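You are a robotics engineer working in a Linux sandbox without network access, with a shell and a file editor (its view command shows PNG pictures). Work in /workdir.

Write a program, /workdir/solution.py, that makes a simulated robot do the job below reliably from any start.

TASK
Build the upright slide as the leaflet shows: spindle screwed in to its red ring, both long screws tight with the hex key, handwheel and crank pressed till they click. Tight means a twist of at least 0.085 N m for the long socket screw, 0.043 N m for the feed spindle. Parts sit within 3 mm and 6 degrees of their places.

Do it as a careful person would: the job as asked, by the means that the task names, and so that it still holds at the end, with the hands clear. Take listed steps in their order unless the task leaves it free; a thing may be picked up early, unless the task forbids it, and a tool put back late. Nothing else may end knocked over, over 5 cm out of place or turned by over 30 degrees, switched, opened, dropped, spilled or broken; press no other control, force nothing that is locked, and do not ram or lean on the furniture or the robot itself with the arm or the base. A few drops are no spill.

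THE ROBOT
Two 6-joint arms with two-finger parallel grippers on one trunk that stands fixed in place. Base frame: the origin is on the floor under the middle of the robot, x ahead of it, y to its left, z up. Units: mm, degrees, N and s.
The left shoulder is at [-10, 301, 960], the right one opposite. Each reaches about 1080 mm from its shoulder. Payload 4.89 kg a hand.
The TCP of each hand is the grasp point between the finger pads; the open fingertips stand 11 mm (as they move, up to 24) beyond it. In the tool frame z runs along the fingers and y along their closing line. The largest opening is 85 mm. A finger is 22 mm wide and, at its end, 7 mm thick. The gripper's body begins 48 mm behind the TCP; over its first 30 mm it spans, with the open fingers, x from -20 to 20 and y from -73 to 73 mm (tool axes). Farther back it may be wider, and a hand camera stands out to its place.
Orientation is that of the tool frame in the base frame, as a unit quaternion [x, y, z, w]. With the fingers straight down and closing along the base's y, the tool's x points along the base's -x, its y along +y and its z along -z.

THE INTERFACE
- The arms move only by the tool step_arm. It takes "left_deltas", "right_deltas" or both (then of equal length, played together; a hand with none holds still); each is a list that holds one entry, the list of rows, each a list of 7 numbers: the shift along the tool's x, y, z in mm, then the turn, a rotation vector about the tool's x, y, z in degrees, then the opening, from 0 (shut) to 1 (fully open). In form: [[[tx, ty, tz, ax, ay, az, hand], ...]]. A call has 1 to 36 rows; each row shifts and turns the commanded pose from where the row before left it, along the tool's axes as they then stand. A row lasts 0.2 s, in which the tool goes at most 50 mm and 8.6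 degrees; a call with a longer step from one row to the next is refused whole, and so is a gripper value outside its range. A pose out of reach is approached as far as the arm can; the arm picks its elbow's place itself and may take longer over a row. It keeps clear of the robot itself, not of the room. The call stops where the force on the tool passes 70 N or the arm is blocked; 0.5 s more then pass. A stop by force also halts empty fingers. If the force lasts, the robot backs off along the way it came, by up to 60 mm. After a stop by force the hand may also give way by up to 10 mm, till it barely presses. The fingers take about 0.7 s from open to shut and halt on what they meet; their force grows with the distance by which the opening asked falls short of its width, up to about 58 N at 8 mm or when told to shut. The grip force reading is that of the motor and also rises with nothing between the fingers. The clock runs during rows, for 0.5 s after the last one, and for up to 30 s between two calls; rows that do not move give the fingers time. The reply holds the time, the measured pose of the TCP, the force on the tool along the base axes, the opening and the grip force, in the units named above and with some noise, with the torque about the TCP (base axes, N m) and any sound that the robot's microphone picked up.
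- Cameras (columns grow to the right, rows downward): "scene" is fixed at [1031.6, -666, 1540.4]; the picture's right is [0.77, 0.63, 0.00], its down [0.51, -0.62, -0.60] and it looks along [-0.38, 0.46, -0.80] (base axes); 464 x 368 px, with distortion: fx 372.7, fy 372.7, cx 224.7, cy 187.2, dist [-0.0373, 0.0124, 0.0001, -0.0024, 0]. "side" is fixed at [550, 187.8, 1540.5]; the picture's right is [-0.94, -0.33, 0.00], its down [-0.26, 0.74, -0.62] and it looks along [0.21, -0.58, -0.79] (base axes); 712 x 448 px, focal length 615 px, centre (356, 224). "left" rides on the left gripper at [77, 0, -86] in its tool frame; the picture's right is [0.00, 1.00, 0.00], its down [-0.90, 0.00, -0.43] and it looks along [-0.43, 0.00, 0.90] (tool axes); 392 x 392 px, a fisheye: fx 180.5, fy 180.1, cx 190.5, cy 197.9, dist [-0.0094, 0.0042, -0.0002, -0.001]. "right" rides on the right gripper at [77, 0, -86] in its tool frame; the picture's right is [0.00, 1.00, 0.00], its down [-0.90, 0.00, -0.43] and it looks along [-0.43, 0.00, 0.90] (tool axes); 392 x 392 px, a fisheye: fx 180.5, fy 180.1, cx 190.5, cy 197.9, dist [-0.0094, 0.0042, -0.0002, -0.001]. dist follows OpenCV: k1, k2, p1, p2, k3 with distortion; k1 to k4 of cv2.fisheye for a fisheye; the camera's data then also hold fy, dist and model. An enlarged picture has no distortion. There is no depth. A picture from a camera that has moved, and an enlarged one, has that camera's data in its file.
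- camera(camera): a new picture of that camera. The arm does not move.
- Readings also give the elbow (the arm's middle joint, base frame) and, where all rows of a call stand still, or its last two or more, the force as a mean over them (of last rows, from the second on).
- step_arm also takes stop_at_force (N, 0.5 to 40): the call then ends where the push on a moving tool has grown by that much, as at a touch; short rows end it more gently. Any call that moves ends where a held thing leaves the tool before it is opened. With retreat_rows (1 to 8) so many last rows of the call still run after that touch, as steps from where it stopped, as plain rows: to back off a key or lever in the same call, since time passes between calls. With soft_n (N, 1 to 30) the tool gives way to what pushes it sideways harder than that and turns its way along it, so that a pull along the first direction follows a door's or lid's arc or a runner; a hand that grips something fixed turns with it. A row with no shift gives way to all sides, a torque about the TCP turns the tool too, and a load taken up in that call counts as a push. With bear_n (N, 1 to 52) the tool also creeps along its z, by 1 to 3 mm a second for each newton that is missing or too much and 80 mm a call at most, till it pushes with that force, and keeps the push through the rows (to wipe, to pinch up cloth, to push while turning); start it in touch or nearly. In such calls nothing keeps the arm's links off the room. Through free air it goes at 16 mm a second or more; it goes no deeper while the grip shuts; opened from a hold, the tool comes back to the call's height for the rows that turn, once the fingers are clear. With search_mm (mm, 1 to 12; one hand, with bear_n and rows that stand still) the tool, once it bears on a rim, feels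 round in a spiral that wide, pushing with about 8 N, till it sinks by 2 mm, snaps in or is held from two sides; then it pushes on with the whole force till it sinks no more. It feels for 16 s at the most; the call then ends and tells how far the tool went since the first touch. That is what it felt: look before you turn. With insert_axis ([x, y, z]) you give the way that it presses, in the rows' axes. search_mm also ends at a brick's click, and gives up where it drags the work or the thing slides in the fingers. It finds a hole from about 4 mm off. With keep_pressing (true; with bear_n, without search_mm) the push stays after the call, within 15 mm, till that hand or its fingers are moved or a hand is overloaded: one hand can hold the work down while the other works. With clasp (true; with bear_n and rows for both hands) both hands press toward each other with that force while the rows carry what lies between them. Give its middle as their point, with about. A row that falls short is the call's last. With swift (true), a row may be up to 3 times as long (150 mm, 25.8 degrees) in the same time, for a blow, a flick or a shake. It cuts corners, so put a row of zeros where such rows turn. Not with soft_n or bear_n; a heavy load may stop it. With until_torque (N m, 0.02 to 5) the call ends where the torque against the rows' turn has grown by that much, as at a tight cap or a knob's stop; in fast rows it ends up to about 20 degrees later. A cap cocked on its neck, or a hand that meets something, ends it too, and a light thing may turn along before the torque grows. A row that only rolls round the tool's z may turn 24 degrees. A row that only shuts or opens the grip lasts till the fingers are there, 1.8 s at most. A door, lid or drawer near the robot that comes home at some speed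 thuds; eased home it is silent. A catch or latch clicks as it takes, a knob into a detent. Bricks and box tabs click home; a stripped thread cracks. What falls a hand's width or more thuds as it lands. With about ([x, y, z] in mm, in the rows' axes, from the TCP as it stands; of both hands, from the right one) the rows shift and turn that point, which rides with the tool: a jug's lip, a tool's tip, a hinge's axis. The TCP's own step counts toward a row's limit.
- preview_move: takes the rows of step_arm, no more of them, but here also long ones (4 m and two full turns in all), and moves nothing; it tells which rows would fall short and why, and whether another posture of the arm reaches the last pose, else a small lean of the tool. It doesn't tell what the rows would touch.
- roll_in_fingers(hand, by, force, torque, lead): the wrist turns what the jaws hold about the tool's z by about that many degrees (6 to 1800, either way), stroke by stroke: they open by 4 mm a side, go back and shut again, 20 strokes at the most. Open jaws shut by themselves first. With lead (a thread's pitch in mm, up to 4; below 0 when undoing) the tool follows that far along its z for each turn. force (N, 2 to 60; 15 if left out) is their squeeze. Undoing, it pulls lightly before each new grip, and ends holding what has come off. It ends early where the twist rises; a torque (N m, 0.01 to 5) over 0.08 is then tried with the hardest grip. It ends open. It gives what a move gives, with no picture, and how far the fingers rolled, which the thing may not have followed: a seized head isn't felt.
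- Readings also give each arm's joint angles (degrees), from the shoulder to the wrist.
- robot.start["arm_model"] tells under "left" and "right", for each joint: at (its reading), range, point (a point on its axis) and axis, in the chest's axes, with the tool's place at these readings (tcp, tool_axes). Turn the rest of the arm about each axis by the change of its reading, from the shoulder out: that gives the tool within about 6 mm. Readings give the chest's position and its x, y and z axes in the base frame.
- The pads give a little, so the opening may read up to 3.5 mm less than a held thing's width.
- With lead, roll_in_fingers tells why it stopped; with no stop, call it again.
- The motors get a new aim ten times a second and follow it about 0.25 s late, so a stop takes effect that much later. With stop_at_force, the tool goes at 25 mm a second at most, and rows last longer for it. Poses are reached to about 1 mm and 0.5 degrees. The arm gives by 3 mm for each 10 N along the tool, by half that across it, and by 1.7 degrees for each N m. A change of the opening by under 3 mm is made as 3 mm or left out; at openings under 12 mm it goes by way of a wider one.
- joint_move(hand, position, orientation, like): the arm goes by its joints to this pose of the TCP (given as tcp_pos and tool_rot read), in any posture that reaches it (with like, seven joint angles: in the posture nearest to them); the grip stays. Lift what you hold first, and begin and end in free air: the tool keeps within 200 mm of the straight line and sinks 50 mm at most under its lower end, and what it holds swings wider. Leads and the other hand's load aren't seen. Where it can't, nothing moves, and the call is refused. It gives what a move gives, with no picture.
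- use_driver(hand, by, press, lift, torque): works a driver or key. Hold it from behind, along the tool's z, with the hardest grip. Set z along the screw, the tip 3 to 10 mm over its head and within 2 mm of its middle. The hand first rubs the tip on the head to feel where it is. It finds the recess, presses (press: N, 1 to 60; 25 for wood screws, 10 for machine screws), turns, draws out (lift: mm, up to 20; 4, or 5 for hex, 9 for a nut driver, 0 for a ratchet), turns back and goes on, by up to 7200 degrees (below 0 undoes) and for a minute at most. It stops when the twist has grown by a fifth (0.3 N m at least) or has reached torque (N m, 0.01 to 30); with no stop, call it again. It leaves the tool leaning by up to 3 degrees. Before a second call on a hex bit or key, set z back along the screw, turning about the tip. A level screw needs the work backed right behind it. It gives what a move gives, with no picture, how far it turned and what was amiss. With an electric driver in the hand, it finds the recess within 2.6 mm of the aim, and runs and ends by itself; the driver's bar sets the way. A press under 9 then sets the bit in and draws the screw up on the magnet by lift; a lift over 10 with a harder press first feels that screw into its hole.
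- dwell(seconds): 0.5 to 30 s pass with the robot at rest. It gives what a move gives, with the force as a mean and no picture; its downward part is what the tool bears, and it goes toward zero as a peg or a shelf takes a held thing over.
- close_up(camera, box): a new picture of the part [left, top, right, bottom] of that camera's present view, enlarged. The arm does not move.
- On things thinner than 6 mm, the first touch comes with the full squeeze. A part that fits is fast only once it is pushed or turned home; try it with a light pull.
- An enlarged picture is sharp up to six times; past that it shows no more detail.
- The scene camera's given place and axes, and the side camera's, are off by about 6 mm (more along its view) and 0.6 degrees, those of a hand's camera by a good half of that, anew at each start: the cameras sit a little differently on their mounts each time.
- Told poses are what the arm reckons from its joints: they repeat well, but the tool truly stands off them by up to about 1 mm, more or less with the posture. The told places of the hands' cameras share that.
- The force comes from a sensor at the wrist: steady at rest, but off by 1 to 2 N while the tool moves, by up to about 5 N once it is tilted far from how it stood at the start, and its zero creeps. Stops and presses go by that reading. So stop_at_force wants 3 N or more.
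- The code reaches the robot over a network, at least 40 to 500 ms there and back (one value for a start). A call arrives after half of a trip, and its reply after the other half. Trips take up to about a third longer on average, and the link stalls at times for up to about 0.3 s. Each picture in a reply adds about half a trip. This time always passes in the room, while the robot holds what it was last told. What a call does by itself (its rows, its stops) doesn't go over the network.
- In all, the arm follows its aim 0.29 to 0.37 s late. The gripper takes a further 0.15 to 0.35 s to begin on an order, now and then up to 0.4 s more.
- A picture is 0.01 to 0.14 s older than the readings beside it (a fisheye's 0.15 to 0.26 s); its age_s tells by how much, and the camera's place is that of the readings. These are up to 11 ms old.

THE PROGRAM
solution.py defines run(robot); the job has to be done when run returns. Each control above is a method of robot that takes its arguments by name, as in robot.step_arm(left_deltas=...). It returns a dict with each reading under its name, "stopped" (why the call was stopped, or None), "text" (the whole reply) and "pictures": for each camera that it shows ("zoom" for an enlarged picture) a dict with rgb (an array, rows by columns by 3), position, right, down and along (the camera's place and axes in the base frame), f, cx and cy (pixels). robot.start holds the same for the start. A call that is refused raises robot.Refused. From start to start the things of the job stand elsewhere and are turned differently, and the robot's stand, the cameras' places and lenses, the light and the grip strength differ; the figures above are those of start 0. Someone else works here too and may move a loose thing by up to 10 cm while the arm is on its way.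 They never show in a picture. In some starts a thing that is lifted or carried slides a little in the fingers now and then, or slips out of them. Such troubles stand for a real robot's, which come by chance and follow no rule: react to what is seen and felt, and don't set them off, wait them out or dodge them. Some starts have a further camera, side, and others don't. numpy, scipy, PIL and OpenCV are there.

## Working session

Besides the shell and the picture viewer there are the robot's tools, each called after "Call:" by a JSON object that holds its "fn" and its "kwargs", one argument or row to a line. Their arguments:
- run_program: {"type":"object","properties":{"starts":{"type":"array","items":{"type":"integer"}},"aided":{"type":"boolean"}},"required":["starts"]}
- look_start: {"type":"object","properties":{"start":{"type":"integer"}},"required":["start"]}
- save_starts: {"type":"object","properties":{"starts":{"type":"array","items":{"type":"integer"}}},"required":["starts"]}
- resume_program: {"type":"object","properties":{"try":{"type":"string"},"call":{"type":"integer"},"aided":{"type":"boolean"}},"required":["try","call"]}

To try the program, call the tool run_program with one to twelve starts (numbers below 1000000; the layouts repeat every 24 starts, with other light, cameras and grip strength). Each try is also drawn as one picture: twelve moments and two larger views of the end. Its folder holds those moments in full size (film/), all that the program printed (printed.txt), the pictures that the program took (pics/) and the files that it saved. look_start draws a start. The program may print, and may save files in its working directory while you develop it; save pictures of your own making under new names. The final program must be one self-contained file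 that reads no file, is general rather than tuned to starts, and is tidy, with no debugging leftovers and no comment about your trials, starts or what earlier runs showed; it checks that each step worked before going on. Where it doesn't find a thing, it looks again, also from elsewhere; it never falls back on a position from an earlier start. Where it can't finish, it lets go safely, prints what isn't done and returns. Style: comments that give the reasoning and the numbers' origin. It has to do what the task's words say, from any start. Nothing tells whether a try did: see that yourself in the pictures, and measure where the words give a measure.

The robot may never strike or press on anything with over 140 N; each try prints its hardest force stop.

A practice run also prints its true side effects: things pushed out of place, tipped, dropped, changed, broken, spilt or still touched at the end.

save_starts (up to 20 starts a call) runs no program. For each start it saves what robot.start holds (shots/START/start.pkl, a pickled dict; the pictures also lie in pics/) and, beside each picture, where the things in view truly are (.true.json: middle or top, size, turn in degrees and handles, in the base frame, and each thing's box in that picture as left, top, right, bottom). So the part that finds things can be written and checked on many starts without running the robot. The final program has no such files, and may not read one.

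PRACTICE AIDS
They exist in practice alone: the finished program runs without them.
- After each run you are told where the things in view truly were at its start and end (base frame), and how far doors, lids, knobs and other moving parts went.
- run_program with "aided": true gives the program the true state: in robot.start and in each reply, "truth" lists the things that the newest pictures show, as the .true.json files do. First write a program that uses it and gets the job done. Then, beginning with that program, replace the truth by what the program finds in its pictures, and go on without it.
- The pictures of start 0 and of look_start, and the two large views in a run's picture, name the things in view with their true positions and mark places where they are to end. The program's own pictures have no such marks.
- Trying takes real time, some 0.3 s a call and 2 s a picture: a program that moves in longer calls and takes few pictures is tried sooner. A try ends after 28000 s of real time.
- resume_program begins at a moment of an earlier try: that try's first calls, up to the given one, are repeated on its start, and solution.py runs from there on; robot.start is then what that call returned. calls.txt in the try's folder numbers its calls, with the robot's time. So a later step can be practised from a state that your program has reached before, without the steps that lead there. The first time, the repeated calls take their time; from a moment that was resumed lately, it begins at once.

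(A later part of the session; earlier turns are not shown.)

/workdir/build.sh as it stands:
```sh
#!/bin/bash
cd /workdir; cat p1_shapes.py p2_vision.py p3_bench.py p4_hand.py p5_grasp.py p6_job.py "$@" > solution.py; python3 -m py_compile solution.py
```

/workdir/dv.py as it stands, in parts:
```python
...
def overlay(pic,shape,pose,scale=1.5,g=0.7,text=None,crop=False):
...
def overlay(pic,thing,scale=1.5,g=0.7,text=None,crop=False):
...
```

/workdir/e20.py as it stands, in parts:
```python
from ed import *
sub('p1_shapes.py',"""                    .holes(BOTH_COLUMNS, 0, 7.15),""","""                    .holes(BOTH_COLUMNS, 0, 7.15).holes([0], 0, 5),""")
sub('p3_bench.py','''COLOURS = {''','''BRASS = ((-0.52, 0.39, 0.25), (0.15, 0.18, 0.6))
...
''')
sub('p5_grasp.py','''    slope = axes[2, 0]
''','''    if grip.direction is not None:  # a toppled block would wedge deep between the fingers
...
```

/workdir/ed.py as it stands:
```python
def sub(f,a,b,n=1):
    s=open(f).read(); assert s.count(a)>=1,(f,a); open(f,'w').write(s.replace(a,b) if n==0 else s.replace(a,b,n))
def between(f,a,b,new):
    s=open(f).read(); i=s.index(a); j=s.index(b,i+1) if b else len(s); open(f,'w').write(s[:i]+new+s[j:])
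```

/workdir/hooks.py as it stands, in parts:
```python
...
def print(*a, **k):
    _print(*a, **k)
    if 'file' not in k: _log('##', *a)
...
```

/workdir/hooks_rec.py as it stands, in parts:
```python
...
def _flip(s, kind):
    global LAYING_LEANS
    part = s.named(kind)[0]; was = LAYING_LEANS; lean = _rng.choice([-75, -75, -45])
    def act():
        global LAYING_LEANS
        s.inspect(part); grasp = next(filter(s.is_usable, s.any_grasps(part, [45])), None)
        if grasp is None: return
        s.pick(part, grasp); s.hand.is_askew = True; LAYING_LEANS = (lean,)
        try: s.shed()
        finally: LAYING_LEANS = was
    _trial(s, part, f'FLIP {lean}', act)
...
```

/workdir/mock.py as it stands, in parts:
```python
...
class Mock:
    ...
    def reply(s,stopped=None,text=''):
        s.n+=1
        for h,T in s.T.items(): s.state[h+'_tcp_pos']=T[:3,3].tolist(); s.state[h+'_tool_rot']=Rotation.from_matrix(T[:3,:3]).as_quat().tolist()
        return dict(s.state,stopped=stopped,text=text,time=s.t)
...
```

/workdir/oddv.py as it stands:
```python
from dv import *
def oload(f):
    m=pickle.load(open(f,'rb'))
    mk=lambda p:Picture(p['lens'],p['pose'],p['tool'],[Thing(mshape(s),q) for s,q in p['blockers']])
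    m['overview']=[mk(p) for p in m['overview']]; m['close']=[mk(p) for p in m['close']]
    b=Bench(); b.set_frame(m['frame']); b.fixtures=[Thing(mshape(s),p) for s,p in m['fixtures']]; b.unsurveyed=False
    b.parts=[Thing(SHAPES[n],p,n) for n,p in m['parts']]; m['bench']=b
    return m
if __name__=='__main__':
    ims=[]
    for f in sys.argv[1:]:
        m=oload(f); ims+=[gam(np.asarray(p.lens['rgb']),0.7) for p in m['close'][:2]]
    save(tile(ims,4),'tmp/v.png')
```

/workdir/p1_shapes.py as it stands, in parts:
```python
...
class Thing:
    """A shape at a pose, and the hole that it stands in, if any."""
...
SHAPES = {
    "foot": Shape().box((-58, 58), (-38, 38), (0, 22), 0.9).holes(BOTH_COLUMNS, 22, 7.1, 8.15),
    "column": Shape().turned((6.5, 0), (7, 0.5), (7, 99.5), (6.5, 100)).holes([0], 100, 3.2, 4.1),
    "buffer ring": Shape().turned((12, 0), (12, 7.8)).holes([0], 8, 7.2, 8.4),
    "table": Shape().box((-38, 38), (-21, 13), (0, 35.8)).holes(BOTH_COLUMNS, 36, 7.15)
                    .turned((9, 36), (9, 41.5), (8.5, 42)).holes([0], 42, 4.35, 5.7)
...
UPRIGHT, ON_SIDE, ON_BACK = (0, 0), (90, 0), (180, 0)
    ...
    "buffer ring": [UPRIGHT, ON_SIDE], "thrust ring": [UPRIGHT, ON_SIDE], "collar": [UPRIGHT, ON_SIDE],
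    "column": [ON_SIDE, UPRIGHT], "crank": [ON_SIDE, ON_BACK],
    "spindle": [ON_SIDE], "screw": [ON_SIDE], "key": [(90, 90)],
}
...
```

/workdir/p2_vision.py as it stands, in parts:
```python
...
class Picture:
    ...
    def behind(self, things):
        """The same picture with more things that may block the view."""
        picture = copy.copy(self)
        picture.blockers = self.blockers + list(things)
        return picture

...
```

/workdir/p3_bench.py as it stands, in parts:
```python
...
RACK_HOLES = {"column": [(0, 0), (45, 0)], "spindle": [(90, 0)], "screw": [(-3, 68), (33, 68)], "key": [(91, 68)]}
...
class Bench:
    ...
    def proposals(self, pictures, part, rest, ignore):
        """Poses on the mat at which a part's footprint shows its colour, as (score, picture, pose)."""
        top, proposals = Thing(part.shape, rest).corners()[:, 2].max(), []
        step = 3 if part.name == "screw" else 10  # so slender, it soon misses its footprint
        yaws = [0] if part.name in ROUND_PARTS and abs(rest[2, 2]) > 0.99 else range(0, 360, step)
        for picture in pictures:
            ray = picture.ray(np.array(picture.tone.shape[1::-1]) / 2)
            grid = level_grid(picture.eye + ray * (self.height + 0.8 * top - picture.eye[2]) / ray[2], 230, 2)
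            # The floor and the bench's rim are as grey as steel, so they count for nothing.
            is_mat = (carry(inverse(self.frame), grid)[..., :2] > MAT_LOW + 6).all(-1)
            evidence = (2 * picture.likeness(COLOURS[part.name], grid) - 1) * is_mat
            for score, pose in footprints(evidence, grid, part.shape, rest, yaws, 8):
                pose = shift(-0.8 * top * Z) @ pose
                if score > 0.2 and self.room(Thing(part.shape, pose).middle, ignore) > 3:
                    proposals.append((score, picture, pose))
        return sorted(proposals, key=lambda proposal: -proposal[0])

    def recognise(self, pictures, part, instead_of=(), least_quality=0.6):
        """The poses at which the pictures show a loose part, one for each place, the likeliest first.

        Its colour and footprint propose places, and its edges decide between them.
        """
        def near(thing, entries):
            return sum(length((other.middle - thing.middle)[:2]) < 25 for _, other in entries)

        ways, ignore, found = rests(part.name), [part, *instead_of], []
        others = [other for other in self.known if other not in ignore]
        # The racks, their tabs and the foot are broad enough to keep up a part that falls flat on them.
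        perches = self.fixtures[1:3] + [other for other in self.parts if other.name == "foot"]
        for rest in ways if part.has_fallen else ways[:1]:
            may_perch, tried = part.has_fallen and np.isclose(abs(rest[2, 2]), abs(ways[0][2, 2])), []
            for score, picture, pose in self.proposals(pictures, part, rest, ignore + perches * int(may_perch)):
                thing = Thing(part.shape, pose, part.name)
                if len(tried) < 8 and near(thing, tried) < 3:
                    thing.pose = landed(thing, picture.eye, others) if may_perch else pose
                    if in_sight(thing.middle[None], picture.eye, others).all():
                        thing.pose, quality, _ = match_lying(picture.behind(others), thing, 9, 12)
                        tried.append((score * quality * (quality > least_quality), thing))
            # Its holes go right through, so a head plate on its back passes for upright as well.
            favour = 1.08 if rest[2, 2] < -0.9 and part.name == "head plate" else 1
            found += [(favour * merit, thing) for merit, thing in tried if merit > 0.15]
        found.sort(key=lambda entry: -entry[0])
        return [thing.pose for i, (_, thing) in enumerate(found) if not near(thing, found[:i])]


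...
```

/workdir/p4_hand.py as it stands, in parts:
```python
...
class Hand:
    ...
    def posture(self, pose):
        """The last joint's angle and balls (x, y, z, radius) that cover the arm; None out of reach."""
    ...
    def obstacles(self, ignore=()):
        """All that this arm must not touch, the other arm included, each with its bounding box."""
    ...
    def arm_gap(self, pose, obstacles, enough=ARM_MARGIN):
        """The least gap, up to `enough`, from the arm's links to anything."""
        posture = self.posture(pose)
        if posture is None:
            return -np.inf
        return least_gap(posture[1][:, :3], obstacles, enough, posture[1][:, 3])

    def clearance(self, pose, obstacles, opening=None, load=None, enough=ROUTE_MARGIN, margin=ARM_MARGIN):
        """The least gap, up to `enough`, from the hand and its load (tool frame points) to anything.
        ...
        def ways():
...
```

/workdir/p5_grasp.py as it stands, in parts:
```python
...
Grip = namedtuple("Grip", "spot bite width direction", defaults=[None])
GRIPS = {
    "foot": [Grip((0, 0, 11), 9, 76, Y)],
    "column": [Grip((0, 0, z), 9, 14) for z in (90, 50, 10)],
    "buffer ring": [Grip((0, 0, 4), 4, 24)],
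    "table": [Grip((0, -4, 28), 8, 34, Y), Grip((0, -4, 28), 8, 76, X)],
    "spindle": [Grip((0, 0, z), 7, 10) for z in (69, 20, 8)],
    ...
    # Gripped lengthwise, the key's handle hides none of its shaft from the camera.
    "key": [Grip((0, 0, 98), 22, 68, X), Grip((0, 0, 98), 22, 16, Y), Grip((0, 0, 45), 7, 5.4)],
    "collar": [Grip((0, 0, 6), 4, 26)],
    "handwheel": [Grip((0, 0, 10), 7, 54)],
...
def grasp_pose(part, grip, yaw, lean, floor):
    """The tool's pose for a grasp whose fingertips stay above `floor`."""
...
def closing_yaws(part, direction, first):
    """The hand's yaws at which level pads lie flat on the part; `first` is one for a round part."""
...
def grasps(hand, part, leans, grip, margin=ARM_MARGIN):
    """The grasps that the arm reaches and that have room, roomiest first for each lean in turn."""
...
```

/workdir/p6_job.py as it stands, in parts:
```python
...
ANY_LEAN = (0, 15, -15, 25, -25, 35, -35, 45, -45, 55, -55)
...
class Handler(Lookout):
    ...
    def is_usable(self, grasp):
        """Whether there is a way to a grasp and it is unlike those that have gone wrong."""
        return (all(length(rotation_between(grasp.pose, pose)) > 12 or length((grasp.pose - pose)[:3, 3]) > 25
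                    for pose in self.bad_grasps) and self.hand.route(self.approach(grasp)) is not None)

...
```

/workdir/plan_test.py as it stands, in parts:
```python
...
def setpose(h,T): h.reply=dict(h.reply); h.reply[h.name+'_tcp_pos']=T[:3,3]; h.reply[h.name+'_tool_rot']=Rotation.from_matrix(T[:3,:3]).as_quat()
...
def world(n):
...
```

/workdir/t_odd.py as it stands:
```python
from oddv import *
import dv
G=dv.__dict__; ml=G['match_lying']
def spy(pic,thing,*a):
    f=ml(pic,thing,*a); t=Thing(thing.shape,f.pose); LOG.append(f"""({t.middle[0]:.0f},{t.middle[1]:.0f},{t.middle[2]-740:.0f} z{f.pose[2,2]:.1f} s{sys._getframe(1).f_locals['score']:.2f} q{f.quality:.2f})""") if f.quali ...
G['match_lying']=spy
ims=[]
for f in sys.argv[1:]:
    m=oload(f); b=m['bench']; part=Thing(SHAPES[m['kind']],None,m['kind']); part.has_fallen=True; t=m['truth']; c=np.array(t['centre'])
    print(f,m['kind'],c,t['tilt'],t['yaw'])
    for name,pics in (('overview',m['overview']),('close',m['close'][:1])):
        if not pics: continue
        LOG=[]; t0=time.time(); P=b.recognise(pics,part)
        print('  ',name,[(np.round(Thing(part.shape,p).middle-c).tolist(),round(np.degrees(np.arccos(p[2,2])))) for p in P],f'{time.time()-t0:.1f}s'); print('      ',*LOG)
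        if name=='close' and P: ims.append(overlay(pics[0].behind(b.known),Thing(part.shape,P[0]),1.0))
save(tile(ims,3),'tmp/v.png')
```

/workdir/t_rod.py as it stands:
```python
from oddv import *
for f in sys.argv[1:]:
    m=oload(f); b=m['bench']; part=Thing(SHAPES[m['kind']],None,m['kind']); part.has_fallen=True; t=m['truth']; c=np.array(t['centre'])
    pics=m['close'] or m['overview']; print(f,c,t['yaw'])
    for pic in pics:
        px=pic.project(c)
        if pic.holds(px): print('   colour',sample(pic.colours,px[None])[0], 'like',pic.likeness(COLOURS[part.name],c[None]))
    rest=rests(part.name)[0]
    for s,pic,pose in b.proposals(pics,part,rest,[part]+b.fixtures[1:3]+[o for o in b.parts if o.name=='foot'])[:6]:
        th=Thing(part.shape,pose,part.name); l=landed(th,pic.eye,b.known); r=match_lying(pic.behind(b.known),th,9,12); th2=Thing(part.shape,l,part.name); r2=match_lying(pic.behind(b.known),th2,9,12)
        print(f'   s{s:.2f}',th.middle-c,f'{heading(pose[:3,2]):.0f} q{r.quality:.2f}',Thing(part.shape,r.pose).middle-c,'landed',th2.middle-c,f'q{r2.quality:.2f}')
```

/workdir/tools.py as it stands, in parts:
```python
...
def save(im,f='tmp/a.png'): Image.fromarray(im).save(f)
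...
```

```bash
cd /workdir && cat > t_key.py <<'E'
from plan_test import *
from oddv import oload
np.set_printoptions(precision=1)
m=oload(sys.argv[1]); j=world(int(sys.argv[2])); h=j.hand; b=j.bench
b.parts[:]=m['bench'].parts; b.fixtures[:]=m['bench'].fixtures
part=Thing(SHAPES[m['kind']],None,m['kind']); part.has_fallen=True
part.pose=b.recognise(m['close'],part)[0]; b.parts.append(part); print(part.pose)
save(overlay(m['close'][0].behind(b.known),part,2),'tmp/v.png')
setpose(h,m['close'][0].tool); h.reply[h.name+'_gripper_width']=0
for grip in GRIPS[part.name]:
    G=list(grasps(h,part,ANY_LEAN,grip)); print(grip,len(G),[j.is_usable(g) for g in G[:6]])
    for yaw in closing_yaws(part,grip.direction,0):
        for lean in (0,35,-35):
            p=grasp_pose(part,grip,yaw,lean,741); print('   ',round(yaw),lean,p[:3,3],h.posture(p) is not None,round(h.arm_gap(p,h.obstacles()),1),round(h.clearance(p,h.obstacles(ignore=[part,b.fixtures[0]]),grip.width+7),1))
E
python3 t_key.py runs/046_start4/odd044.pkl 4
```

```text
[[   0.4   -0.1    0.9  851.7]
 [   0.9    0.1   -0.3 -215.1]
 [  -0.     1.     0.2  745.5]
 [   0.     0.     0.     1. ]]
Grip(spot=(0, 0, 98), bite=22, width=68, direction=array([1., 0., 0.])) 0 []
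    159 0 [ 942.3 -249.3  756.4] True 12 -9.2
    159 35 [ 943.5 -249.8  759.9] False -inf -inf
    159 -35 [ 941.  -248.9  759.9] True 12 -10.6
    -21 0 [ 942.3 -249.3  756.4] True 12 -9.2
    -21 35 [ 941.  -248.9  759.9] True 12 -10.6
    -21 -35 [ 943.5 -249.8  759.9] False -inf -inf
Grip(spot=(0, 0, 98), bite=22, width=16, direction=array([0., 1., 0.])) 0 []
Grip(spot=(0, 0, 45), bite=7, width=5.4, direction=None) 0 []
    -21 0 [ 893.3 -230.8  768.6] True 12 -8.3
    -21 35 [ 887.9 -228.8  770.7] True 12 -5.3
    -21 -35 [ 898.7 -232.9  770.7] False -inf -inf
    159 0 [ 893.3 -230.8  768.6] True 12 -8.3
    159 35 [ 898.7 -232.9  770.7] False -inf -inf
    159 -35 [ 887.9 -228.8  770.7] True 12 -6.2
```

View /workdir/tmp/v.png

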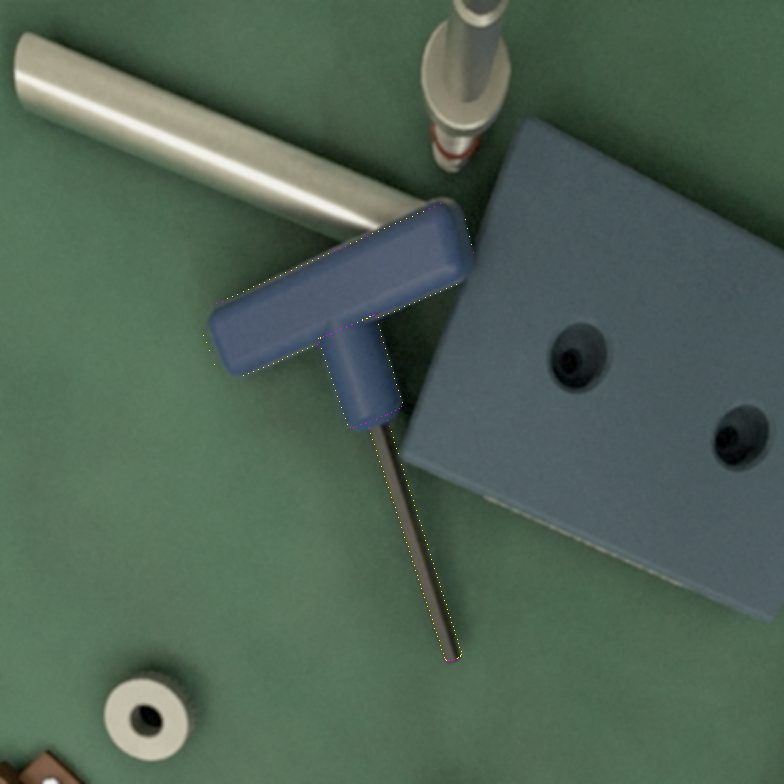

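```bash
cd /workdir && cat > e22.py <<'E'
from ed import *
sub('p1_shapes.py','''    "column": [ON_SIDE, UPRIGHT], "crank": [ON_SIDE, ON_BACK],
    "spindle": [ON_SIDE], "screw": [ON_SIDE], "key": [(90, 90)],''','''    "column": [ON_SIDE, UPRIGHT], "spindle": [ON_SIDE, UPRIGHT], "screw": [ON_SIDE, UPRIGHT],
    "crank": [ON_SIDE, UPRIGHT, ON_BACK], "key": [(90, 90)],''')
sub('p5_grasp.py','''    "key": [Grip((0, 0, 98), 22, 68, X), Grip((0, 0, 98), 22, 16, Y), Grip((0, 0, 45), 7, 5.4)],''','''    "key": [Grip((0, 0, 98), 22, 68, X), Grip((0, 0, 98), 22, 16, Y),
            *[Grip((0, 0, z), 7, 5.4) for z in (55, 30, 10)]],''')
E
python3 e22.py; python3 t_key.py runs/046_start4/odd044.pkl 4 | grep Grip; python3 t_odd.py runs/046_start4/odd016.pkl runs/046_start2/odd011.pkl runs/046_start2/odd014.pkl 2>&1 | cut -c1-300 | head -12
```

```text
Grip(spot=(0, 0, 98), bite=22, width=68, direction=array([1., 0., 0.])) 0 []
Grip(spot=(0, 0, 98), bite=22, width=16, direction=array([0., 1., 0.])) 0 []
Grip(spot=(0, 0, 55), bite=7, width=5.4, direction=None) 0 []
Grip(spot=(0, 0, 30), bite=7, width=5.4, direction=None) 6 [True, True, True, True, True, True]
Grip(spot=(0, 0, 10), bite=7, width=5.4, direction=None) 11 [True, True, True, True, True, True]
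runs/046_start4/odd016.pkl spindle [ 949. -294.  782.] 0 138.0
   overview [([-0.0, 1.0, 1.0], 0)] 4.4s
       (949,-293,43 z1.0 s0.84 q0.90) (946,-307,43 z1.0 s0.58 q0.61)
runs/046_start2/odd011.pkl spindle [ 865. -248.  782.] 0 163.0
   overview [([0.0, 0.0, 2.0], 0), ([-98.0, 174.0, 4.0], 90)] 5.1s
       (767,-74,46 z0.0 s0.30 q0.67) (865,-248,44 z1.0 s0.76 q0.88) (865,-247,44 z1.0 s0.66 q0.86)
runs/046_start2/odd014.pkl spindle [ 865. -248.  782.] 0 163.0
   overview [([0.0, 1.0, 2.0], 0)] 6.2s
       (865,-247,44 z1.0 s0.81 q0.89) (865,-247,44 z1.0 s0.74 q0.90)
Traceback (most recent call last):
  File "/workdir/t_odd.py", line 16, in <module>
    save(tile(ims,3),'tmp/v.png')
```

```bash
cd /workdir && cp hooks_rec.py tmp/h.py && echo "_FLIPS = (); _DROPS = 0.6; _KINDS = ('column', 'spindle', 'screw', 'key')" >> tmp/h.py && ./build.sh hooks.py tmp/h.py
```

```text
(no output)
```

Call:
{"fn": "run_program", "kwargs": {
  "starts": [5,6],
  "aided": true
}}

```text
start 5: the program ran to its end; ended at 849 s after 531 calls; force stops 0; side effects: none; picture: runs/047_start5/film.png
truly, at the start (base frame, mm): slide foot middle [794.0, -253.0, 751.0], turned 115.0 degrees; guide column middle [685.0, -140.0, 794.0], turned -90.0 degrees; red buffer ring middle [810.0, -459.0, 744.0], turned 175.0 degrees; guide column middle [730.0, -140.0, 794.0], turned -90.0 degrees; red buffer ring middle [620.0, -124.0, 744.0], turned 29.0 degrees; slide table middle [668.0, -273.0, 761.0], turned 82.0 degrees; thrust ring middle [954.0, -94.0, 743.0], turned -54.0 degrees; head plate middle [835.0, -380.0, 748.0], turned -70.0 degrees; graduated collar middle [902.0, -313.0, 746.0], turned -165.0 degrees; long socket screw middle [684.0, -72.0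, 806.0], turned -90.0 degrees; long socket screw middle [720.0, -72.0, 806.0], turned -90.0 degrees; feed spindle middle [775.0, -140.0, 786.0], turned -90.0 degrees; slide handwheel middle [706.0, -402.0, 748.0], turned -31.0 degrees; crank handle middle [737.0, -13.0, 746.0], turned -87.0 degrees; stepped shaft middle [680.0, 40.0, 774.0], turned -90.0 degrees; gear spacer middle [670.0, 140.0, 744.0], turned -90.0 degrees
truly, at the end (base frame, mm): slide foot middle [794.0, -253.0, 751.0], turned 115.0 degrees; guide column middle [697.0, -240.0, 747.0], turned 6.0 degrees; red buffer ring middle [810.0, -459.0, 744.0], turned 175.0 degrees; guide column middle [730.0, -140.0, 794.0], turned -90.0 degrees; red buffer ring middle [620.0, -124.0, 744.0], turned 29.0 degrees; slide table middle [668.0, -273.0, 761.0], turned 82.0 degrees; thrust ring middle [954.0, -94.0, 743.0], turned -54.0 degrees; head plate middle [835.0, -380.0, 748.0], turned -70.0 degrees; graduated collar middle [902.0, -313.0, 746.0], turned -165.0 degrees; long socket screw middle [836.0, -220.0, 744.0], turned -143.0 degrees; long socket screw middle [880.0, -267.0, 744.0], turned 149.0 degrees; feed spindle middle [775.0, -140.0, 786.0], turned -90.0 degrees; slide handwheel middle [706.0, -402.0, 748.0], turned -31.0 degrees; crank handle middle [737.0, -13.0, 746.0], turned -87.0 degrees; blue hex key middle [776.0, -72.0, 797.0], turned -90.0 degrees; stepped shaft middle [680.0, 40.0, 774.0], turned -90.0 degrees
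  setback: the column left the fingers
  setback: the column is not where it was
  setback: the screw left the fingers
  setback: the screw is not where it was
  setback: the screw left the fingers
  setback: the screw is not where it was
  setback: the screw is not where it was
  setback: the screw is not where it was
  setback: the screw is not where it was
  setback: the screw is not where it was
  setback: the screw is not where it was
  setback: the screw is not where it was
  setback: the screw is not where it was
  setback: the screw is not where it was
  setback: the screw is not where it was
  setback: the screw is not where it was

start 6: the program ran to its end; ended at 898 s after 509 calls; force stops 0; side effects: none; picture: runs/047_start6/film.png
truly, at the start (base frame, mm): slide foot middle [894.0, -271.0, 751.0], turned 86.0 degrees; guide column middle [735.0, -140.0, 794.0], turned -90.0 degrees; red buffer ring middle [796.0, -5.0, 744.0], turned 137.0 degrees; guide column middle [780.0, -140.0, 794.0], turned -90.0 degrees; red buffer ring middle [906.0, 1.0, 744.0], turned 69.0 degrees; slide table middle [741.0, -231.0, 761.0], turned -107.0 degrees; thrust ring middle [974.0, -203.0, 743.0], turned -149.0 degrees; head plate middle [832.0, -470.0, 748.0], turned -91.0 degrees; graduated collar middle [799.0, -558.0, 746.0], turned -52.0 degrees; long socket screw middle [734.0, -72.0, 806.0], turned -90.0 degrees; long socket screw middle [770.0, -72.0, 806.0], turned -90.0 degrees; feed spindle middle [825.0, -140.0, 786.0], turned -90.0 degrees; slide handwheel middle [729.0, -412.0, 748.0], turned 97.0 degrees; crank handle middle [770.0, -306.0, 746.0], turned -50.0 degrees; stepped shaft middle [730.0, 40.0, 774.0],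 turned -90.0 degrees; gear spacer middle [720.0, 140.0, 744.0], turned -90.0 degrees
truly, at the end (base frame, mm): slide foot middle [894.0, -271.0, 751.0], turned 86.0 degrees; guide column middle [767.0, -167.0, 790.0], turned -112.0 degrees; red buffer ring middle [796.0, -5.0, 744.0], turned 137.0 degrees; guide column middle [896.0, -247.0, 802.0], turned -154.0 degrees; red buffer ring middle [906.0, 1.0, 744.0], turned 69.0 degrees; slide table middle [741.0, -231.0, 761.0], turned -107.0 degrees; thrust ring middle [974.0, -203.0, 743.0], turned -149.0 degrees; head plate middle [832.0, -470.0, 748.0], turned -91.0 degrees; graduated collar middle [799.0, -558.0, 746.0], turned -52.0 degrees; long socket screw middle [812.0, -94.0, 744.0], turned -89.0 degrees; long socket screw middle [883.0, -398.0, 744.0], turned -110.0 degrees; feed spindle middle [985.0, -271.0, 749.0], turned -148.0 degrees; slide handwheel middle [729.0, -412.0, 748.0], turned 97.0 degrees; crank handle middle [770.0, -306.0, 746.0], turned -50.0 degrees; leaflet middle [1112.0, -328.0, 873.0], turned -87.0 degrees; blue hex key middle [826.0, -72.0, 797.0], turned -90.0 degrees
truly, parts that move: door turns from 0 (shut) to 100 (open) degrees: 0 at the start, 0 to 0 on the way, 0 at the end
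  setback: the column left the fingers
  setback: the column is not where it was
  setback: the spindle left the fingers
  setback: the spindle is not where it was
  setback: the spindle is not where it was
  setback: not found: spindle
  setback: the screw left the fingers
  setback: the screw is not where it was
  setback: the screw left the fingers
  setback: the screw is not where it was
  setback: the column is not where it was
  setback: the column is not where it was
  setback: the fingers did not close on the column
  setback: the fingers did not close on the column
  setback: the fingers did not close on the column
  setback: the column is out of reach
  setback: the fingers did not close on the column
  setback: the fingers met something above the column
  setback: the fingers met something above the column
  setback: the column is out of reach
  setback: the fingers met something above the column
  setback: the fingers did not close on the column
Not done: fitting a column; fitting a buffer ring; fitting a buffer ring; fitting the table; starting the spindle; screwing the spindle in; fitting the thrust ring; fitting the head plate; putting a screw in; putting a screw in; tightening a screw; tightening a screw; putting the key back; fitting the collar; fitting the handwheel; pressing the handwheel home; fitting the crank; pressing the crank home; clearing the hands
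```

```bash
cd /workdir; for s in 5 6; do grep -h "@@" runs/047_start$s/log.txt | cut -c1-200 | awk '/seen/{n++; if(n>7) next} /DROP/{n=0} {print}'; echo; done; awk '/gate/{p=1} p' runs/047_start6/log.txt | grep -v " look \|settle\|survey" | cut -c1-220 | head -70
```

```text
[ 134.8| 67] @@ DROP at 3.0 column -> [  12. -100.    6.] tilt 90 low -3
[ 169.1| 95] @@   seen 6 12 [(12.0, -100.0, 7.0, 90), (10.0, -131.0, 50.0, 0), (9.0, -70.0, 7.0, 90), (136.0, -83.0, 21.0, 99)] truly [  12. -100.    6.] tilt 90 low -3
[ 178.6| 98] @@   seen 7 1 [(12.0, -100.0, 7.0, 90)] truly [  12. -100.    6.] tilt 90 low -3
[ 181.5|101] @@   seen 8 1 [(12.0, -100.0, 7.0, 90)] truly [  12. -100.    6.] tilt 90 low -3
[ 181.5|102] @@ RESULT ok 2 setbacks [  12. -100.    6.] tilt 90 low -3 off 1 tilt 90
[ 209.8|115] @@ DROP at 5.9 screw -> [151. -80.   3.] tilt 89 low -5
[ 245.2|143] @@   seen 11 12 [(63.0, 110.0, 62.0, 0), (183.0, -106.0, 62.0, 0), (144.0, -68.0, 5.0, 90), (48.0, -15.0, 9.0, 90)] truly [151. -80.   3.] tilt 89 low -5
[ 257.3|146] @@   seen 12 1 [] truly [151. -80.   3.] tilt 89 low -5
[ 261.8|149] @@   seen 13 1 [(152.0, -79.0, 5.0, 90)] truly [151. -80.   3.] tilt 89 low -5
[ 265.2|152] @@   seen 14 1 [(151.0, -79.0, 5.0, 90)] truly [151. -80.   3.] tilt 89 low -5
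[ 265.2|153] @@ RESULT ok 2 setbacks [151. -80.   3.] tilt 89 low -5 off 2 tilt 90
[ 293.3|166] @@ DROP at 6.4 screw -> [ 195. -127.    3.] tilt 89 low -3
[ 330.2|194] @@   seen 17 12 [(28.0, 128.0, 62.0, 0), (135.0, -170.0, 62.0, 0), (197.0, -128.0, 5.0, 90), (46.0, 49.0, 19.0, 90)] truly [ 195. -127.    3.] tilt 89 low -3
[ 340.7|197] @@   seen 18 1 [] truly [ 195. -127.    3.] tilt 89 low -3
[ 345.2|200] @@   seen 19 1 [] truly [ 195. -127.    3.] tilt 89 low -3
[ 349.0|203] @@   seen 20 1 [] truly [ 195. -127.    3.] tilt 89 low -3
[ 353.0|206] @@   seen 21 1 [] truly [ 195. -127.    3.] tilt 89 low -3
[ 390.2|234] @@   seen 23 12 [(196.0, -128.0, 5.0, 90), (44.0, -17.0, 17.0, 90), (-84.0, 75.0, 5.0, 90)] truly [ 195. -127.    3.] tilt 89 low -3
[ 401.7|237] @@   seen 24 1 [] truly [ 195. -127.    3.] tilt 89 low -3
[ 843.1|530] @@ RESULT FAILED 12 setbacks [ 195. -127.    3.] tilt 89 low -3 

[ 124.9| 66] @@ DROP at 3.1 column -> [ 32. -27.  50.] tilt 0 low 0
[ 156.2| 94] @@   seen 6 12 [(33.0, -28.0, 50.0, 0), (126.0, -121.0, 19.0, 75)] truly [ 32. -27.  50.] tilt 0 low 0
[ 165.6| 97] @@   seen 7 1 [(32.0, -28.0, 50.0, 0)] truly [ 32. -27.  50.] tilt 0 low 0
[ 167.8|100] @@   seen 8 1 [(32.0, -28.0, 50.0, 0)] truly [ 32. -27.  50.] tilt 0 low 0
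[ 167.8|101] @@ RESULT ok 2 setbacks [ 32. -27.  50.] tilt 0 low 0 off 1 tilt 0
[ 192.8|115] @@ DROP at 5.3 spindle -> [ 177. -125.   64.] tilt 0 low 22
[ 230.0|143] @@   seen 11 12 [(123.0, -118.0, 15.0, 90), (24.0, -92.0, 42.0, 0)] truly [ 177. -125.   64.] tilt 0 low 22
[ 238.4|146] @@   seen 12 1 [] truly [ 177. -125.   64.] tilt 0 low 22
[ 241.1|149] @@   seen 13 1 [(124.0, -135.0, 23.0, 90)] truly [ 177. -125.   64.] tilt 0 low 22
[ 243.9|152] @@   seen 14 1 [] truly [ 177. -125.   64.] tilt 0 low 22
[ 273.9|178] @@   seen 15 12 [(-81.0, 73.0, 9.0, 90)] truly [ 177. -125.   64.] tilt 0 low 22
[ 284.9|181] @@   seen 16 1 [] truly [ 177. -125.   64.] tilt 0 low 22
[ 329.5|209] @@   seen 17 24 [(37.0, -26.0, 42.0, 0), (120.0, -132.0, 19.0, 90), (-81.0, 73.0, 9.0, 90)] truly [ 177. -125.   64.] tilt 0 low 22
[ 370.2|216] @@ RESULT ok 4 setbacks [ 177. -125.   64.] tilt 0 low 22 off 175 tilt 0
[ 393.4|229] @@ DROP at 4.1 screw -> [77. 46.  4.] tilt 89 low -4
[ 440.5|259] @@   seen 22 12 [(132.0, 73.0, 62.0, 0), (78.0, 45.0, 5.0, 90)] truly [77. 46.  4.] tilt 89 low -4
[ 452.1|262] @@   seen 23 1 [] truly [77. 46.  4.] tilt 89 low -4
[ 455.0|265] @@   seen 24 1 [(78.0, 45.0, 5.0, 90)] truly [77. 46.  4.] tilt 89 low -4
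[ 457.5|268] @@   seen 25 1 [(78.0, 45.0, 5.0, 90)] truly [77. 46.  4.] tilt 89 low -4
[ 457.5|269] @@ RESULT ok 2 setbacks [77. 46.  4.] tilt 89 low -4 off 2 tilt 90
[ 482.7|282] @@ DROP at 6.1 screw -> [ 228. -196.   15.] tilt 100 low 0
[ 520.4|310] @@   seen 28 12 [(233.0, -194.0, 5.0, 90), (52.0, 15.0, 15.0, 90)] truly [ 228. -196.   15.] tilt 100 low 0
[ 531.1|313] @@   seen 29 1 [(228.0, -196.0, 15.0, 99)] truly [ 228. -196.   15.] tilt 100 low 0
[ 533.8|316] @@   seen 30 1 [(229.0, -196.0, 15.0, 99)] truly [ 228. -196.   15.] tilt 100 low 0
[ 573.6|335] @@   seen 31 1 [(147.0, -259.0, 5.0, 90)] truly [ 147. -258.    4.] tilt 89 low -3
[ 573.6|336] @@ RESULT ok 2 setbacks [ 147. -258.    4.] tilt 89 low -3 off 1 tilt 90

[ 573.6|336] attempt ('=======', 'gate', [], True) cpu 0.0
[ 573.6|336] attempt ('=======', 'lay_out', [], True) cpu 1.5
[ 579.1|338]   match32 inspect column q0.84 [0.1 0. ] [ 780.1  -139.79  744.34] truth guide column [-0.1  -0.12 -0.34] tilt 0
[ 591.5|344]     step_arm {'stop_at_force': 6} [780.3, -139.4, 848.0] F [0.3, 0.2, -0.1] T [0.0, 0.05, 0.01] w 28.0 
[ 595.1|346] pick ('column', '[ 780.1  -139.97  848.46] z[-0.  0. -1.] yaw 40', 28, 'w', 14.1, 'hold', '[  0.5    0.   103.66] z[ 0.  0. -1.] yaw -50') cpu 0.0
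[ 600.0|349]   match33 find_again foot q0.99 [ 0.13 -0.86  0.66] [ 893.77 -270.72  740.34] truth slide foot [ 0.23 -0.28 -0.34] tilt 0
[ 602.4|351]   match34 aim face q0.88 [0.76 0.06] [ 896.01 -246.7   762.34] 
[ 602.4|352]   match35 hold column q0.94 [-0.01 -0.23  0.2  -0.33 -0.08] [ 953.03 -294.12  771.53] truth guide column [-0.87  0.18 -0.52] tilt 0
[ 602.4|352] measure_hold (True, '[  0.49  -0.22 103.58] z[-0.  0. -1.] yaw -50') cpu 0.4
[ 607.1|356]   match36 seat column q0.86 [-0.03] [ 896.34 -245.91  781.15] truth guide column [-0.28 -0.02 -0.15] tilt 0
[ 607.1|356] measure_hold (True, '[  0.49  -0.22 103.55] z[-0.  0. -1.] yaw -50') cpu 0.2
[ 617.0|361]     step_arm {'stop_at_force': 8, 'soft_n': 3} [896.0, -247.0, 855.8] F [-0.1, -0.3, 1.3] T [0.03, 0.02, 0.0] w 14.1 stopped in row 13 (right hand): the force on the tool changed by as mu
[ 617.0|361] lower_onto ('miss', array([-0.02,  0.23, -0.09])) cpu 0.7
[ 621.5|364] attempt ('=======', 'fit', [('column', -24.0)], True) cpu 1.8
[ 626.4|368]   match37 find_again column q0.49 [-0.7  -3.62  1.84] [645.89 -72.65 747.27] 
[ 626.4|368]   match38 find_again face q0.13 [3.45 6.74 0.57] [652.45  25.94 747.27] 
[ 626.4|368]   match39 find_again column q0.53 [-0.7  -3.62  2.02] [645.88 -72.47 747.27] 
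[ 626.4|368]   match40 find_again face q0.27 [-0.56 10.46  0.4 ] [659.66  25.91 747.27] 
[ 626.4|368] ##   setback: the column is not where it was
[ 673.8|397]   match41 find_again column q0.66 [ 0.91  4.33 -9.19] [ 956.48 -238.98  747.27] truth feed spindle [-5.19  5.25  1.73] tilt 94
[ 673.8|397]   match42 find_again face q0.65 [ 0.98  4.34 -9.24] [1009.96 -323.54  747.27] 
[ 673.8|397]   match43 find_again column q0.67 [ 0.97  4.41 -9.39] [ 956.52 -239.2   747.27] truth feed spindle [-5.27  5.45  1.73] tilt 94
[ 673.8|397]   match44 find_again face q0.68 [ 0.74  4.34 -9.41] [1009.78 -323.82  747.27] 
[ 673.8|397] ##   setback: the column is not where it was
[ 710.6|424]   match45 find_again column q0.67 [ 1.41 -4.46  5.23] [ 948.19 -225.97  747.27] truth feed spindle [ 3.28 -7.65  1.73] tilt 94
[ 710.6|424]   match46 find_again face q0.73 [ 1.32 -4.42  5.05] [1001.22 -310.95  747.27] 
[ 710.6|424]   match47 find_again column q0.66 [-0.9  -3.36  5.92] [ 951.02 -224.25  747.27] truth feed spindle [ 2.18 -8.34  1.73] tilt 94
[ 710.6|424]   match48 find_again face q0.81 [ 1.66 -4.56  5.25] [1001.34 -310.6   747.27] 
[ 725.6|429]     step_arm {'stop_at_force': 6} [974.0, -266.9, 766.8] F [-0.2, 0.7, 0.5] T [-0.07, 0.01, -0.01] w 28.0 
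[ 729.9|432] pick RAISED the fingers did not close on the column
[ 729.9|432] relocate RAISED the fingers did not close on the column
[ 729.9|432] ##   setback: the fingers did not close on the column
[ 733.6|435]   match49 find_again column q0.60 [-0.98  2.95  1.6 ] [1003.56 -309.45  747.27] truth feed spindle [ 1.43 -7.26  1.73] tilt 90
[ 733.6|435]   match50 find_again face q0.54 [ 0.76  6.76 -1.26] [ 954.1  -227.68  747.27] 
[ 733.6|435]   match51 find_again column q0.56 [ 0.45 -0.71 -0.79] [1000.96 -311.17  747.27] truth feed spindle [ 5.09 -4.88  1.73] tilt 90
[ 733.6|435]   match52 find_again face q0.64 [ 0.49 -0.75 -0.76] [ 946.79 -227.06  747.27] 
[ 748.2|442]     step_arm {'stop_at_force': 6} [991.2, -296.1, 770.3] F [0.6, 0.8, 0.9] T [-0.01, 0.17, -0.07] w 21.6 
[ 752.4|445] pick RAISED the fingers did not close on the column
[ 752.4|445] relocate RAISED the fingers did not close on the column
[ 752.4|445] ##   setback: the fingers did not close on the column
[ 756.8|448]   match53 find_again column q0.63 [-2.32  3.46  1.94] [ 951.97 -224.06  747.27] truth feed spindle [ 1.67 -7.85  1.73] tilt 90
[ 756.8|448]   match54 find_again face q0.59 [-0.78  3.44  1.74] [1003.81 -309.75  747.27] 
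[ 756.8|448]   match55 find_again column q0.67 [ -2.62  10.96 -10.94] [ 959.7  -236.81  747.27] truth feed spindle [-5.83  5.03  1.73] tilt 90
[ 756.8|448]   match56 find_again face q0.53 [ 1.51 13.72 -9.78] [1015.76 -320.18  747.27] 
[ 771.7|453]     step_arm {'stop_at_force': 6} [983.7, -278.0, 766.7] F [-0.2, 0.5, 0.3] T [-0.05, 0.01, 0.01] w 27.5 
[ 776.0|456] pick RAISED the fingers did not close on the column
[ 776.0|456] relocate RAISED the fingers did not close on the column
[ 776.0|456] ##   setback: the fingers did not close on the column
[ 778.7|459]   match57 find_again column q0.58 [ 1.44  2.03 -0.1 ] [ 960.65 -237.55  747.27] truth feed spindle [-5.86  6.13  1.73] tilt 90
[ 778.7|459]   match58 find_again face q0.63 [ 1.73  8.28 -9.82] [1019.54 -332.29  747.27] 
[ 778.7|459]   match59 find_again column q0.56 [  2.47 -10.12  11.33] [ 947.74 -226.6   747.27] truth feed spindle [ 6.29 -5.29  1.73] tilt 90
[ 778.7|459]   match60 find_again face q0.73 [ 1.28 -6.48 13.75] [1004.44 -308.93  747.27] 
[ 778.7|459] relocate RAISED the column is out of reach
[ 778.7|459] ##   setback: the column is out of reach
[ 791.9|461]   match61 find_again column q0.62 [ 0.07 -0.01  0.06] [1004.48 -308.84  747.27] truth feed spindle [ 2.66 -7.78  1.73] tilt 90
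[ 791.9|461]   match62 find_again face q0.53 [-0.22 -0.02  0.01] [ 952.4  -223.52  747.27] 
[ 791.9|461]   match63 find_again column q0.67 [  0.06   7.77 -12.64] [1012.25 -321.55  747.27] truth feed spindle [-5.12  4.93  1.73] tilt 90
[ 791.9|461]   match64 find_again face q0.57 [ 1.32 -3.65 -2.41] [ 947.63 -226.65  747.27] 
[ 805.0|466]     step_arm {'stop_at_force': 6} [985.5, -277.4, 767.1] F [0.2, 0.3, -0.5] T [-0.07, 0.02, -0.01] w 28.0 
[ 809.3|469] pick RAISED the fingers did not close on the column
[ 809.3|469] relocate RAISED the fingers did not close on the column
[ 809.3|469] ##   setback: the fingers did not close on the column
[ 813.1|472]   match65 find_again column q0.68 [ 0.42 10.17 -8.51] [1022.74 -329.87  747.27] 
[ 813.1|472]   match66 find_again face q0.60 [1.03 1.7  1.06] [ 960.91 -235.72  747.27] 
[ 813.1|472]   match67 find_again column q0.67 [ 7.57 14.38 -5.78] [1032.02 -323.51  747.27] 
[ 813.1|472]   match68 find_again face q0.68 [ 1.53 -1.68 -0.9 ] [ 957.17 -237.91  747.27] 
[ 824.1|477]     step_arm {'stop_at_force': 6} [974.0, -252.6, 772.3] F [-0.4, 0.1, 0.5] T [-0.03, 0.05, -0.02] w 21.1 stopped in row 11 (right hand): the force on the tool changed by as mu
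[ 825.2|478] pick RAISED the fingers met something above the column
[ 825.2|478] relocate RAISED the fingers met something above the column
[ 825.2|478] ##   setback: the fingers met something above the column
```

```bash
cd /workdir && python3 t_rod.py runs/047_start5/odd0{20,24}.pkl; python3 oddv.py runs/047_start5/odd0{20,24}.pkl runs/047_start6/odd013.pkl
```

```text
runs/047_start5/odd020.pkl [ 880. -267.  744.] 149.0
   colour [-0.46 -0.07 -1.54] like [0.64]
runs/047_start5/odd024.pkl [ 880. -267.  744.] 149.0
   colour [-0.37 -0.04 -1.36] like [0.88]
```

View /workdir/tmp/v.png

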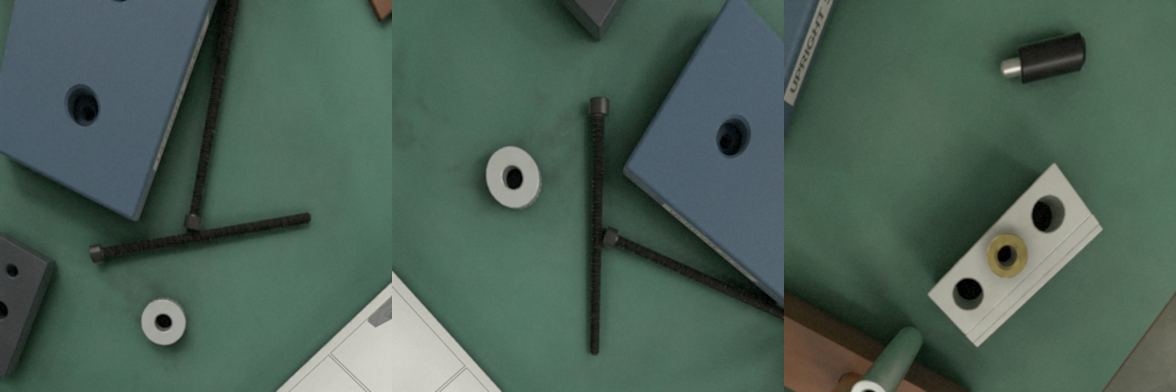

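```bash
cd /workdir && cat > e23.py <<'E'
from ed import *
sub('p1_shapes.py','''    "column": [ON_SIDE, UPRIGHT], "spindle": [ON_SIDE, UPRIGHT], "screw": [ON_SIDE, UPRIGHT],''','''    "column": [ON_SIDE, UPRIGHT], "spindle": [ON_SIDE, UPRIGHT], "screw": [ON_SIDE],''')
sub('p3_bench.py','''.middle, ignore) > 3:''','''.middle, ignore) > 1:''')
sub('p3_bench.py','''        # The racks, their tabs and the foot are broad enough to keep up a part that falls flat on them.
''','''        # The racks, their tabs and the foot are broad enough to keep up a part that lands steady on them.
''')
sub('p3_bench.py','''            may_perch, tried = part.has_fallen and np.isclose(abs(rest[2, 2]), abs(ways[0][2, 2])), []
''','''            is_steady = part.name in RACK_HOLES or np.isclose(abs(rest[2, 2]), abs(ways[0][2, 2]))
            may_perch, tried = part.has_fallen and is_steady, []
''')
sub('hooks_rec.py',"lean = _rng.choice([-75, -75, -45])","lean = -45 if kind in RACK_HOLES else _rng.choice([-75, -75, -45])")
E
python3 e23.py; python3 t_odd.py runs/047_start5/odd0{20,24}.pkl runs/047_start6/odd0{11,15}.pkl | cut -c1-250;  cp hooks_rec.py tmp/h.py && echo "_FLIPS = ('key', 'screw', 'spindle', 'column'); _DROPS = 0" >> tmp/h.py && ./build.sh hooks.py tmp/h.py
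```

```text
runs/047_start5/odd020.pkl screw [ 880. -267.  744.] 89 149.0
   close [([-0.0, -0.0, 2.0], 90)] 0.5s
       (880,-267,6 z0.0 s0.50 q0.79)
runs/047_start5/odd024.pkl screw [ 880. -267.  744.] 89 149.0
   close [([0.0, -1.0, 2.0], 90)] 0.5s
       (880,-268,6 z0.0 s0.54 q0.83)
runs/047_start6/odd011.pkl spindle [ 912. -264.  804.] 0 147.0
   overview [([0.0, 0.0, 1.0], 0), ([-53.0, 6.0, -49.0], 90), ([-153.0, 32.0, -21.0], 0)] 4.4s
       (859,-258,15 z0.0 s0.55 q0.68) (912,-264,65 z1.0 s0.73 q0.87) (912,-263,65 z1.0 s0.64 q0.81) (759,-232,43 z1.0 s0.54 q0.64)
runs/047_start6/odd015.pkl spindle [ 912. -264.  804.] 0 147.0
   overview [([0.0, -1.0, 1.0], 0), ([-258.0, 197.0, -55.0], 90)] 6.2s
       (654,-67,9 z-0.0 s0.34 q0.61) (912,-265,65 z1.0 s0.71 q0.92) (912,-265,65 z1.0 s0.68 q0.89) (912,-265,65 z1.0 s0.63 q0.91)
```

Call:
{"fn": "run_program", "kwargs": {
  "starts": [5,6],
  "aided": true
}}

```text
start 5: the program ran to its end; ended at 1370 s after 693 calls; force stops 0; side effects: none; picture: runs/048_start5/film.png
truly, at the start (base frame, mm): slide foot middle [794.0, -253.0, 751.0], turned 115.0 degrees; guide column middle [685.0, -140.0, 794.0], turned -90.0 degrees; red buffer ring middle [810.0, -459.0, 744.0], turned 175.0 degrees; guide column middle [730.0, -140.0, 794.0], turned -90.0 degrees; red buffer ring middle [620.0, -124.0, 744.0], turned 29.0 degrees; slide table middle [668.0, -273.0, 761.0], turned 82.0 degrees; thrust ring middle [954.0, -94.0, 743.0], turned -54.0 degrees; head plate middle [835.0, -380.0, 748.0], turned -70.0 degrees; graduated collar middle [902.0, -313.0, 746.0], turned -165.0 degrees; long socket screw middle [684.0, -72.0, 806.0], turned -90.0 degrees; long socket screw middle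 [720.0, -72.0, 806.0], turned -90.0 degrees; feed spindle middle [775.0, -140.0, 786.0], turned -90.0 degrees; slide handwheel middle [706.0, -402.0, 748.0], turned -31.0 degrees; crank handle middle [737.0, -13.0, 746.0], turned -87.0 degrees; stepped shaft middle [680.0, 40.0, 774.0], turned -90.0 degrees; gear spacer middle [670.0, 140.0, 744.0], turned -90.0 degrees
truly, at the end (base frame, mm): slide foot middle [794.0, -253.0, 751.0], turned 115.0 degrees; guide column middle [642.0, -2.0, 747.0], turned 70.0 degrees; red buffer ring middle [810.0, -459.0, 744.0], turned 175.0 degrees; guide column middle [730.0, -140.0, 794.0], turned -90.0 degrees; red buffer ring middle [620.0, -124.0, 744.0], turned 29.0 degrees; slide table middle [668.0, -273.0, 761.0], turned 82.0 degrees; thrust ring middle [954.0, -94.0, 743.0], turned -54.0 degrees; head plate middle [835.0, -380.0, 748.0], turned -70.0 degrees; graduated collar middle [902.0, -313.0, 746.0], turned -165.0 degrees; long socket screw middle [895.0, -481.0, 788.0], turned 18.0 degrees; long socket screw middle [720.0, -72.0, 806.0], turned -90.0 degrees; feed spindle middle [642.0, -353.0, 749.0], turned -90.0 degrees; slide handwheel middle [706.0, -402.0, 748.0], turned -31.0 degrees; crank handle middle [737.0, -13.0, 746.0], turned -87.0 degrees; stepped shaft middle [680.0, 40.0, 774.0], turned -90.0 degrees; short shaft middle [715.0, 40.0, 767.0], turned -90.0 degrees
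  setback: flipped
  setback: the key is not where it was
  setback: not found: key
  setback: not found: key
  setback: not found: key
  setback: not found: key
  setback: not found: key
  setback: not found: key
  setback: not found: key
  setback: not found: key
  setback: not found: key
  setback: not found: key
  setback: flipped
  setback: the screw is not where it was
  setback: the screw is not where it was
  setback: the screw is not where it was
  setback: the screw is not where it was
  setback: the screw is not where it was
  setback: the screw is not where it was
  setback: flipped
  setback: flipped

start 6: the program ran to its end; ended at 981 s after 462 calls; force stops 0; side effects: none; picture: runs/048_start6/film.png
truly, at the start (base frame, mm): slide foot middle [894.0, -271.0, 751.0], turned 86.0 degrees; guide column middle [735.0, -140.0, 794.0], turned -90.0 degrees; red buffer ring middle [796.0, -5.0, 744.0], turned 137.0 degrees; guide column middle [780.0, -140.0, 794.0], turned -90.0 degrees; red buffer ring middle [906.0, 1.0, 744.0], turned 69.0 degrees; slide table middle [741.0, -231.0, 761.0], turned -107.0 degrees; thrust ring middle [974.0, -203.0, 743.0], turned -149.0 degrees; head plate middle [832.0, -470.0, 748.0], turned -91.0 degrees; graduated collar middle [799.0, -558.0, 746.0], turned -52.0 degrees; long socket screw middle [734.0, -72.0, 806.0], turned -90.0 degrees; long socket screw middle [770.0, -72.0, 806.0], turned -90.0 degrees; feed spindle middle [825.0, -140.0, 786.0], turned -90.0 degrees; slide handwheel middle [729.0, -412.0, 748.0], turned 97.0 degrees; crank handle middle [770.0, -306.0, 746.0], turned -50.0 degrees; stepped shaft middle [730.0, 40.0, 774.0], turned -90.0 degrees; gear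 spacer middle [720.0, 140.0, 744.0], turned -90.0 degrees
truly, at the end (base frame, mm): slide foot middle [894.0, -271.0, 751.0], turned 86.0 degrees; guide column middle [695.0, -3.0, 747.0], turned 70.0 degrees; red buffer ring middle [796.0, -5.0, 744.0], turned 137.0 degrees; guide column middle [780.0, -140.0, 794.0], turned -90.0 degrees; red buffer ring middle [906.0, 1.0, 744.0], turned 69.0 degrees; slide table middle [741.0, -231.0, 761.0], turned -107.0 degrees; thrust ring middle [974.0, -203.0, 743.0], turned -149.0 degrees; head plate middle [832.0, -470.0, 748.0], turned -91.0 degrees; graduated collar middle [799.0, -558.0, 746.0], turned -52.0 degrees; long socket screw middle [903.0, -443.0, 744.0], turned -15.0 degrees; long socket screw middle [770.0, -72.0, 806.0], turned -90.0 degrees; feed spindle middle [698.0, -324.0, 749.0], turned 62.0 degrees; slide handwheel middle [729.0, -412.0, 748.0], turned 97.0 degrees; crank handle middle [770.0, -306.0, 746.0], turned -50.0 degrees; stepped shaft middle [730.0, 40.0, 774.0], turned -90.0 degrees; short shaft middle [765.0, 40.0, 767.0], turned -90.0 degrees
truly, parts that move: door turns from 0 (shut) to 100 (open) degrees: 0 at the start, 0 to 0 on the way, 0 at the end
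  setback: flipped
  setback: the key is not where it was
  setback: not found: key
  setback: the key is not where it was
  setback: not found: key
  setback: not found: key
  setback: not found: key
  setback: not found: key
  setback: not found: key
  setback: not found: key
  setback: not found: key
  setback: not found: key
  setback: flipped
  setback: flipped
  setback: flipped
```

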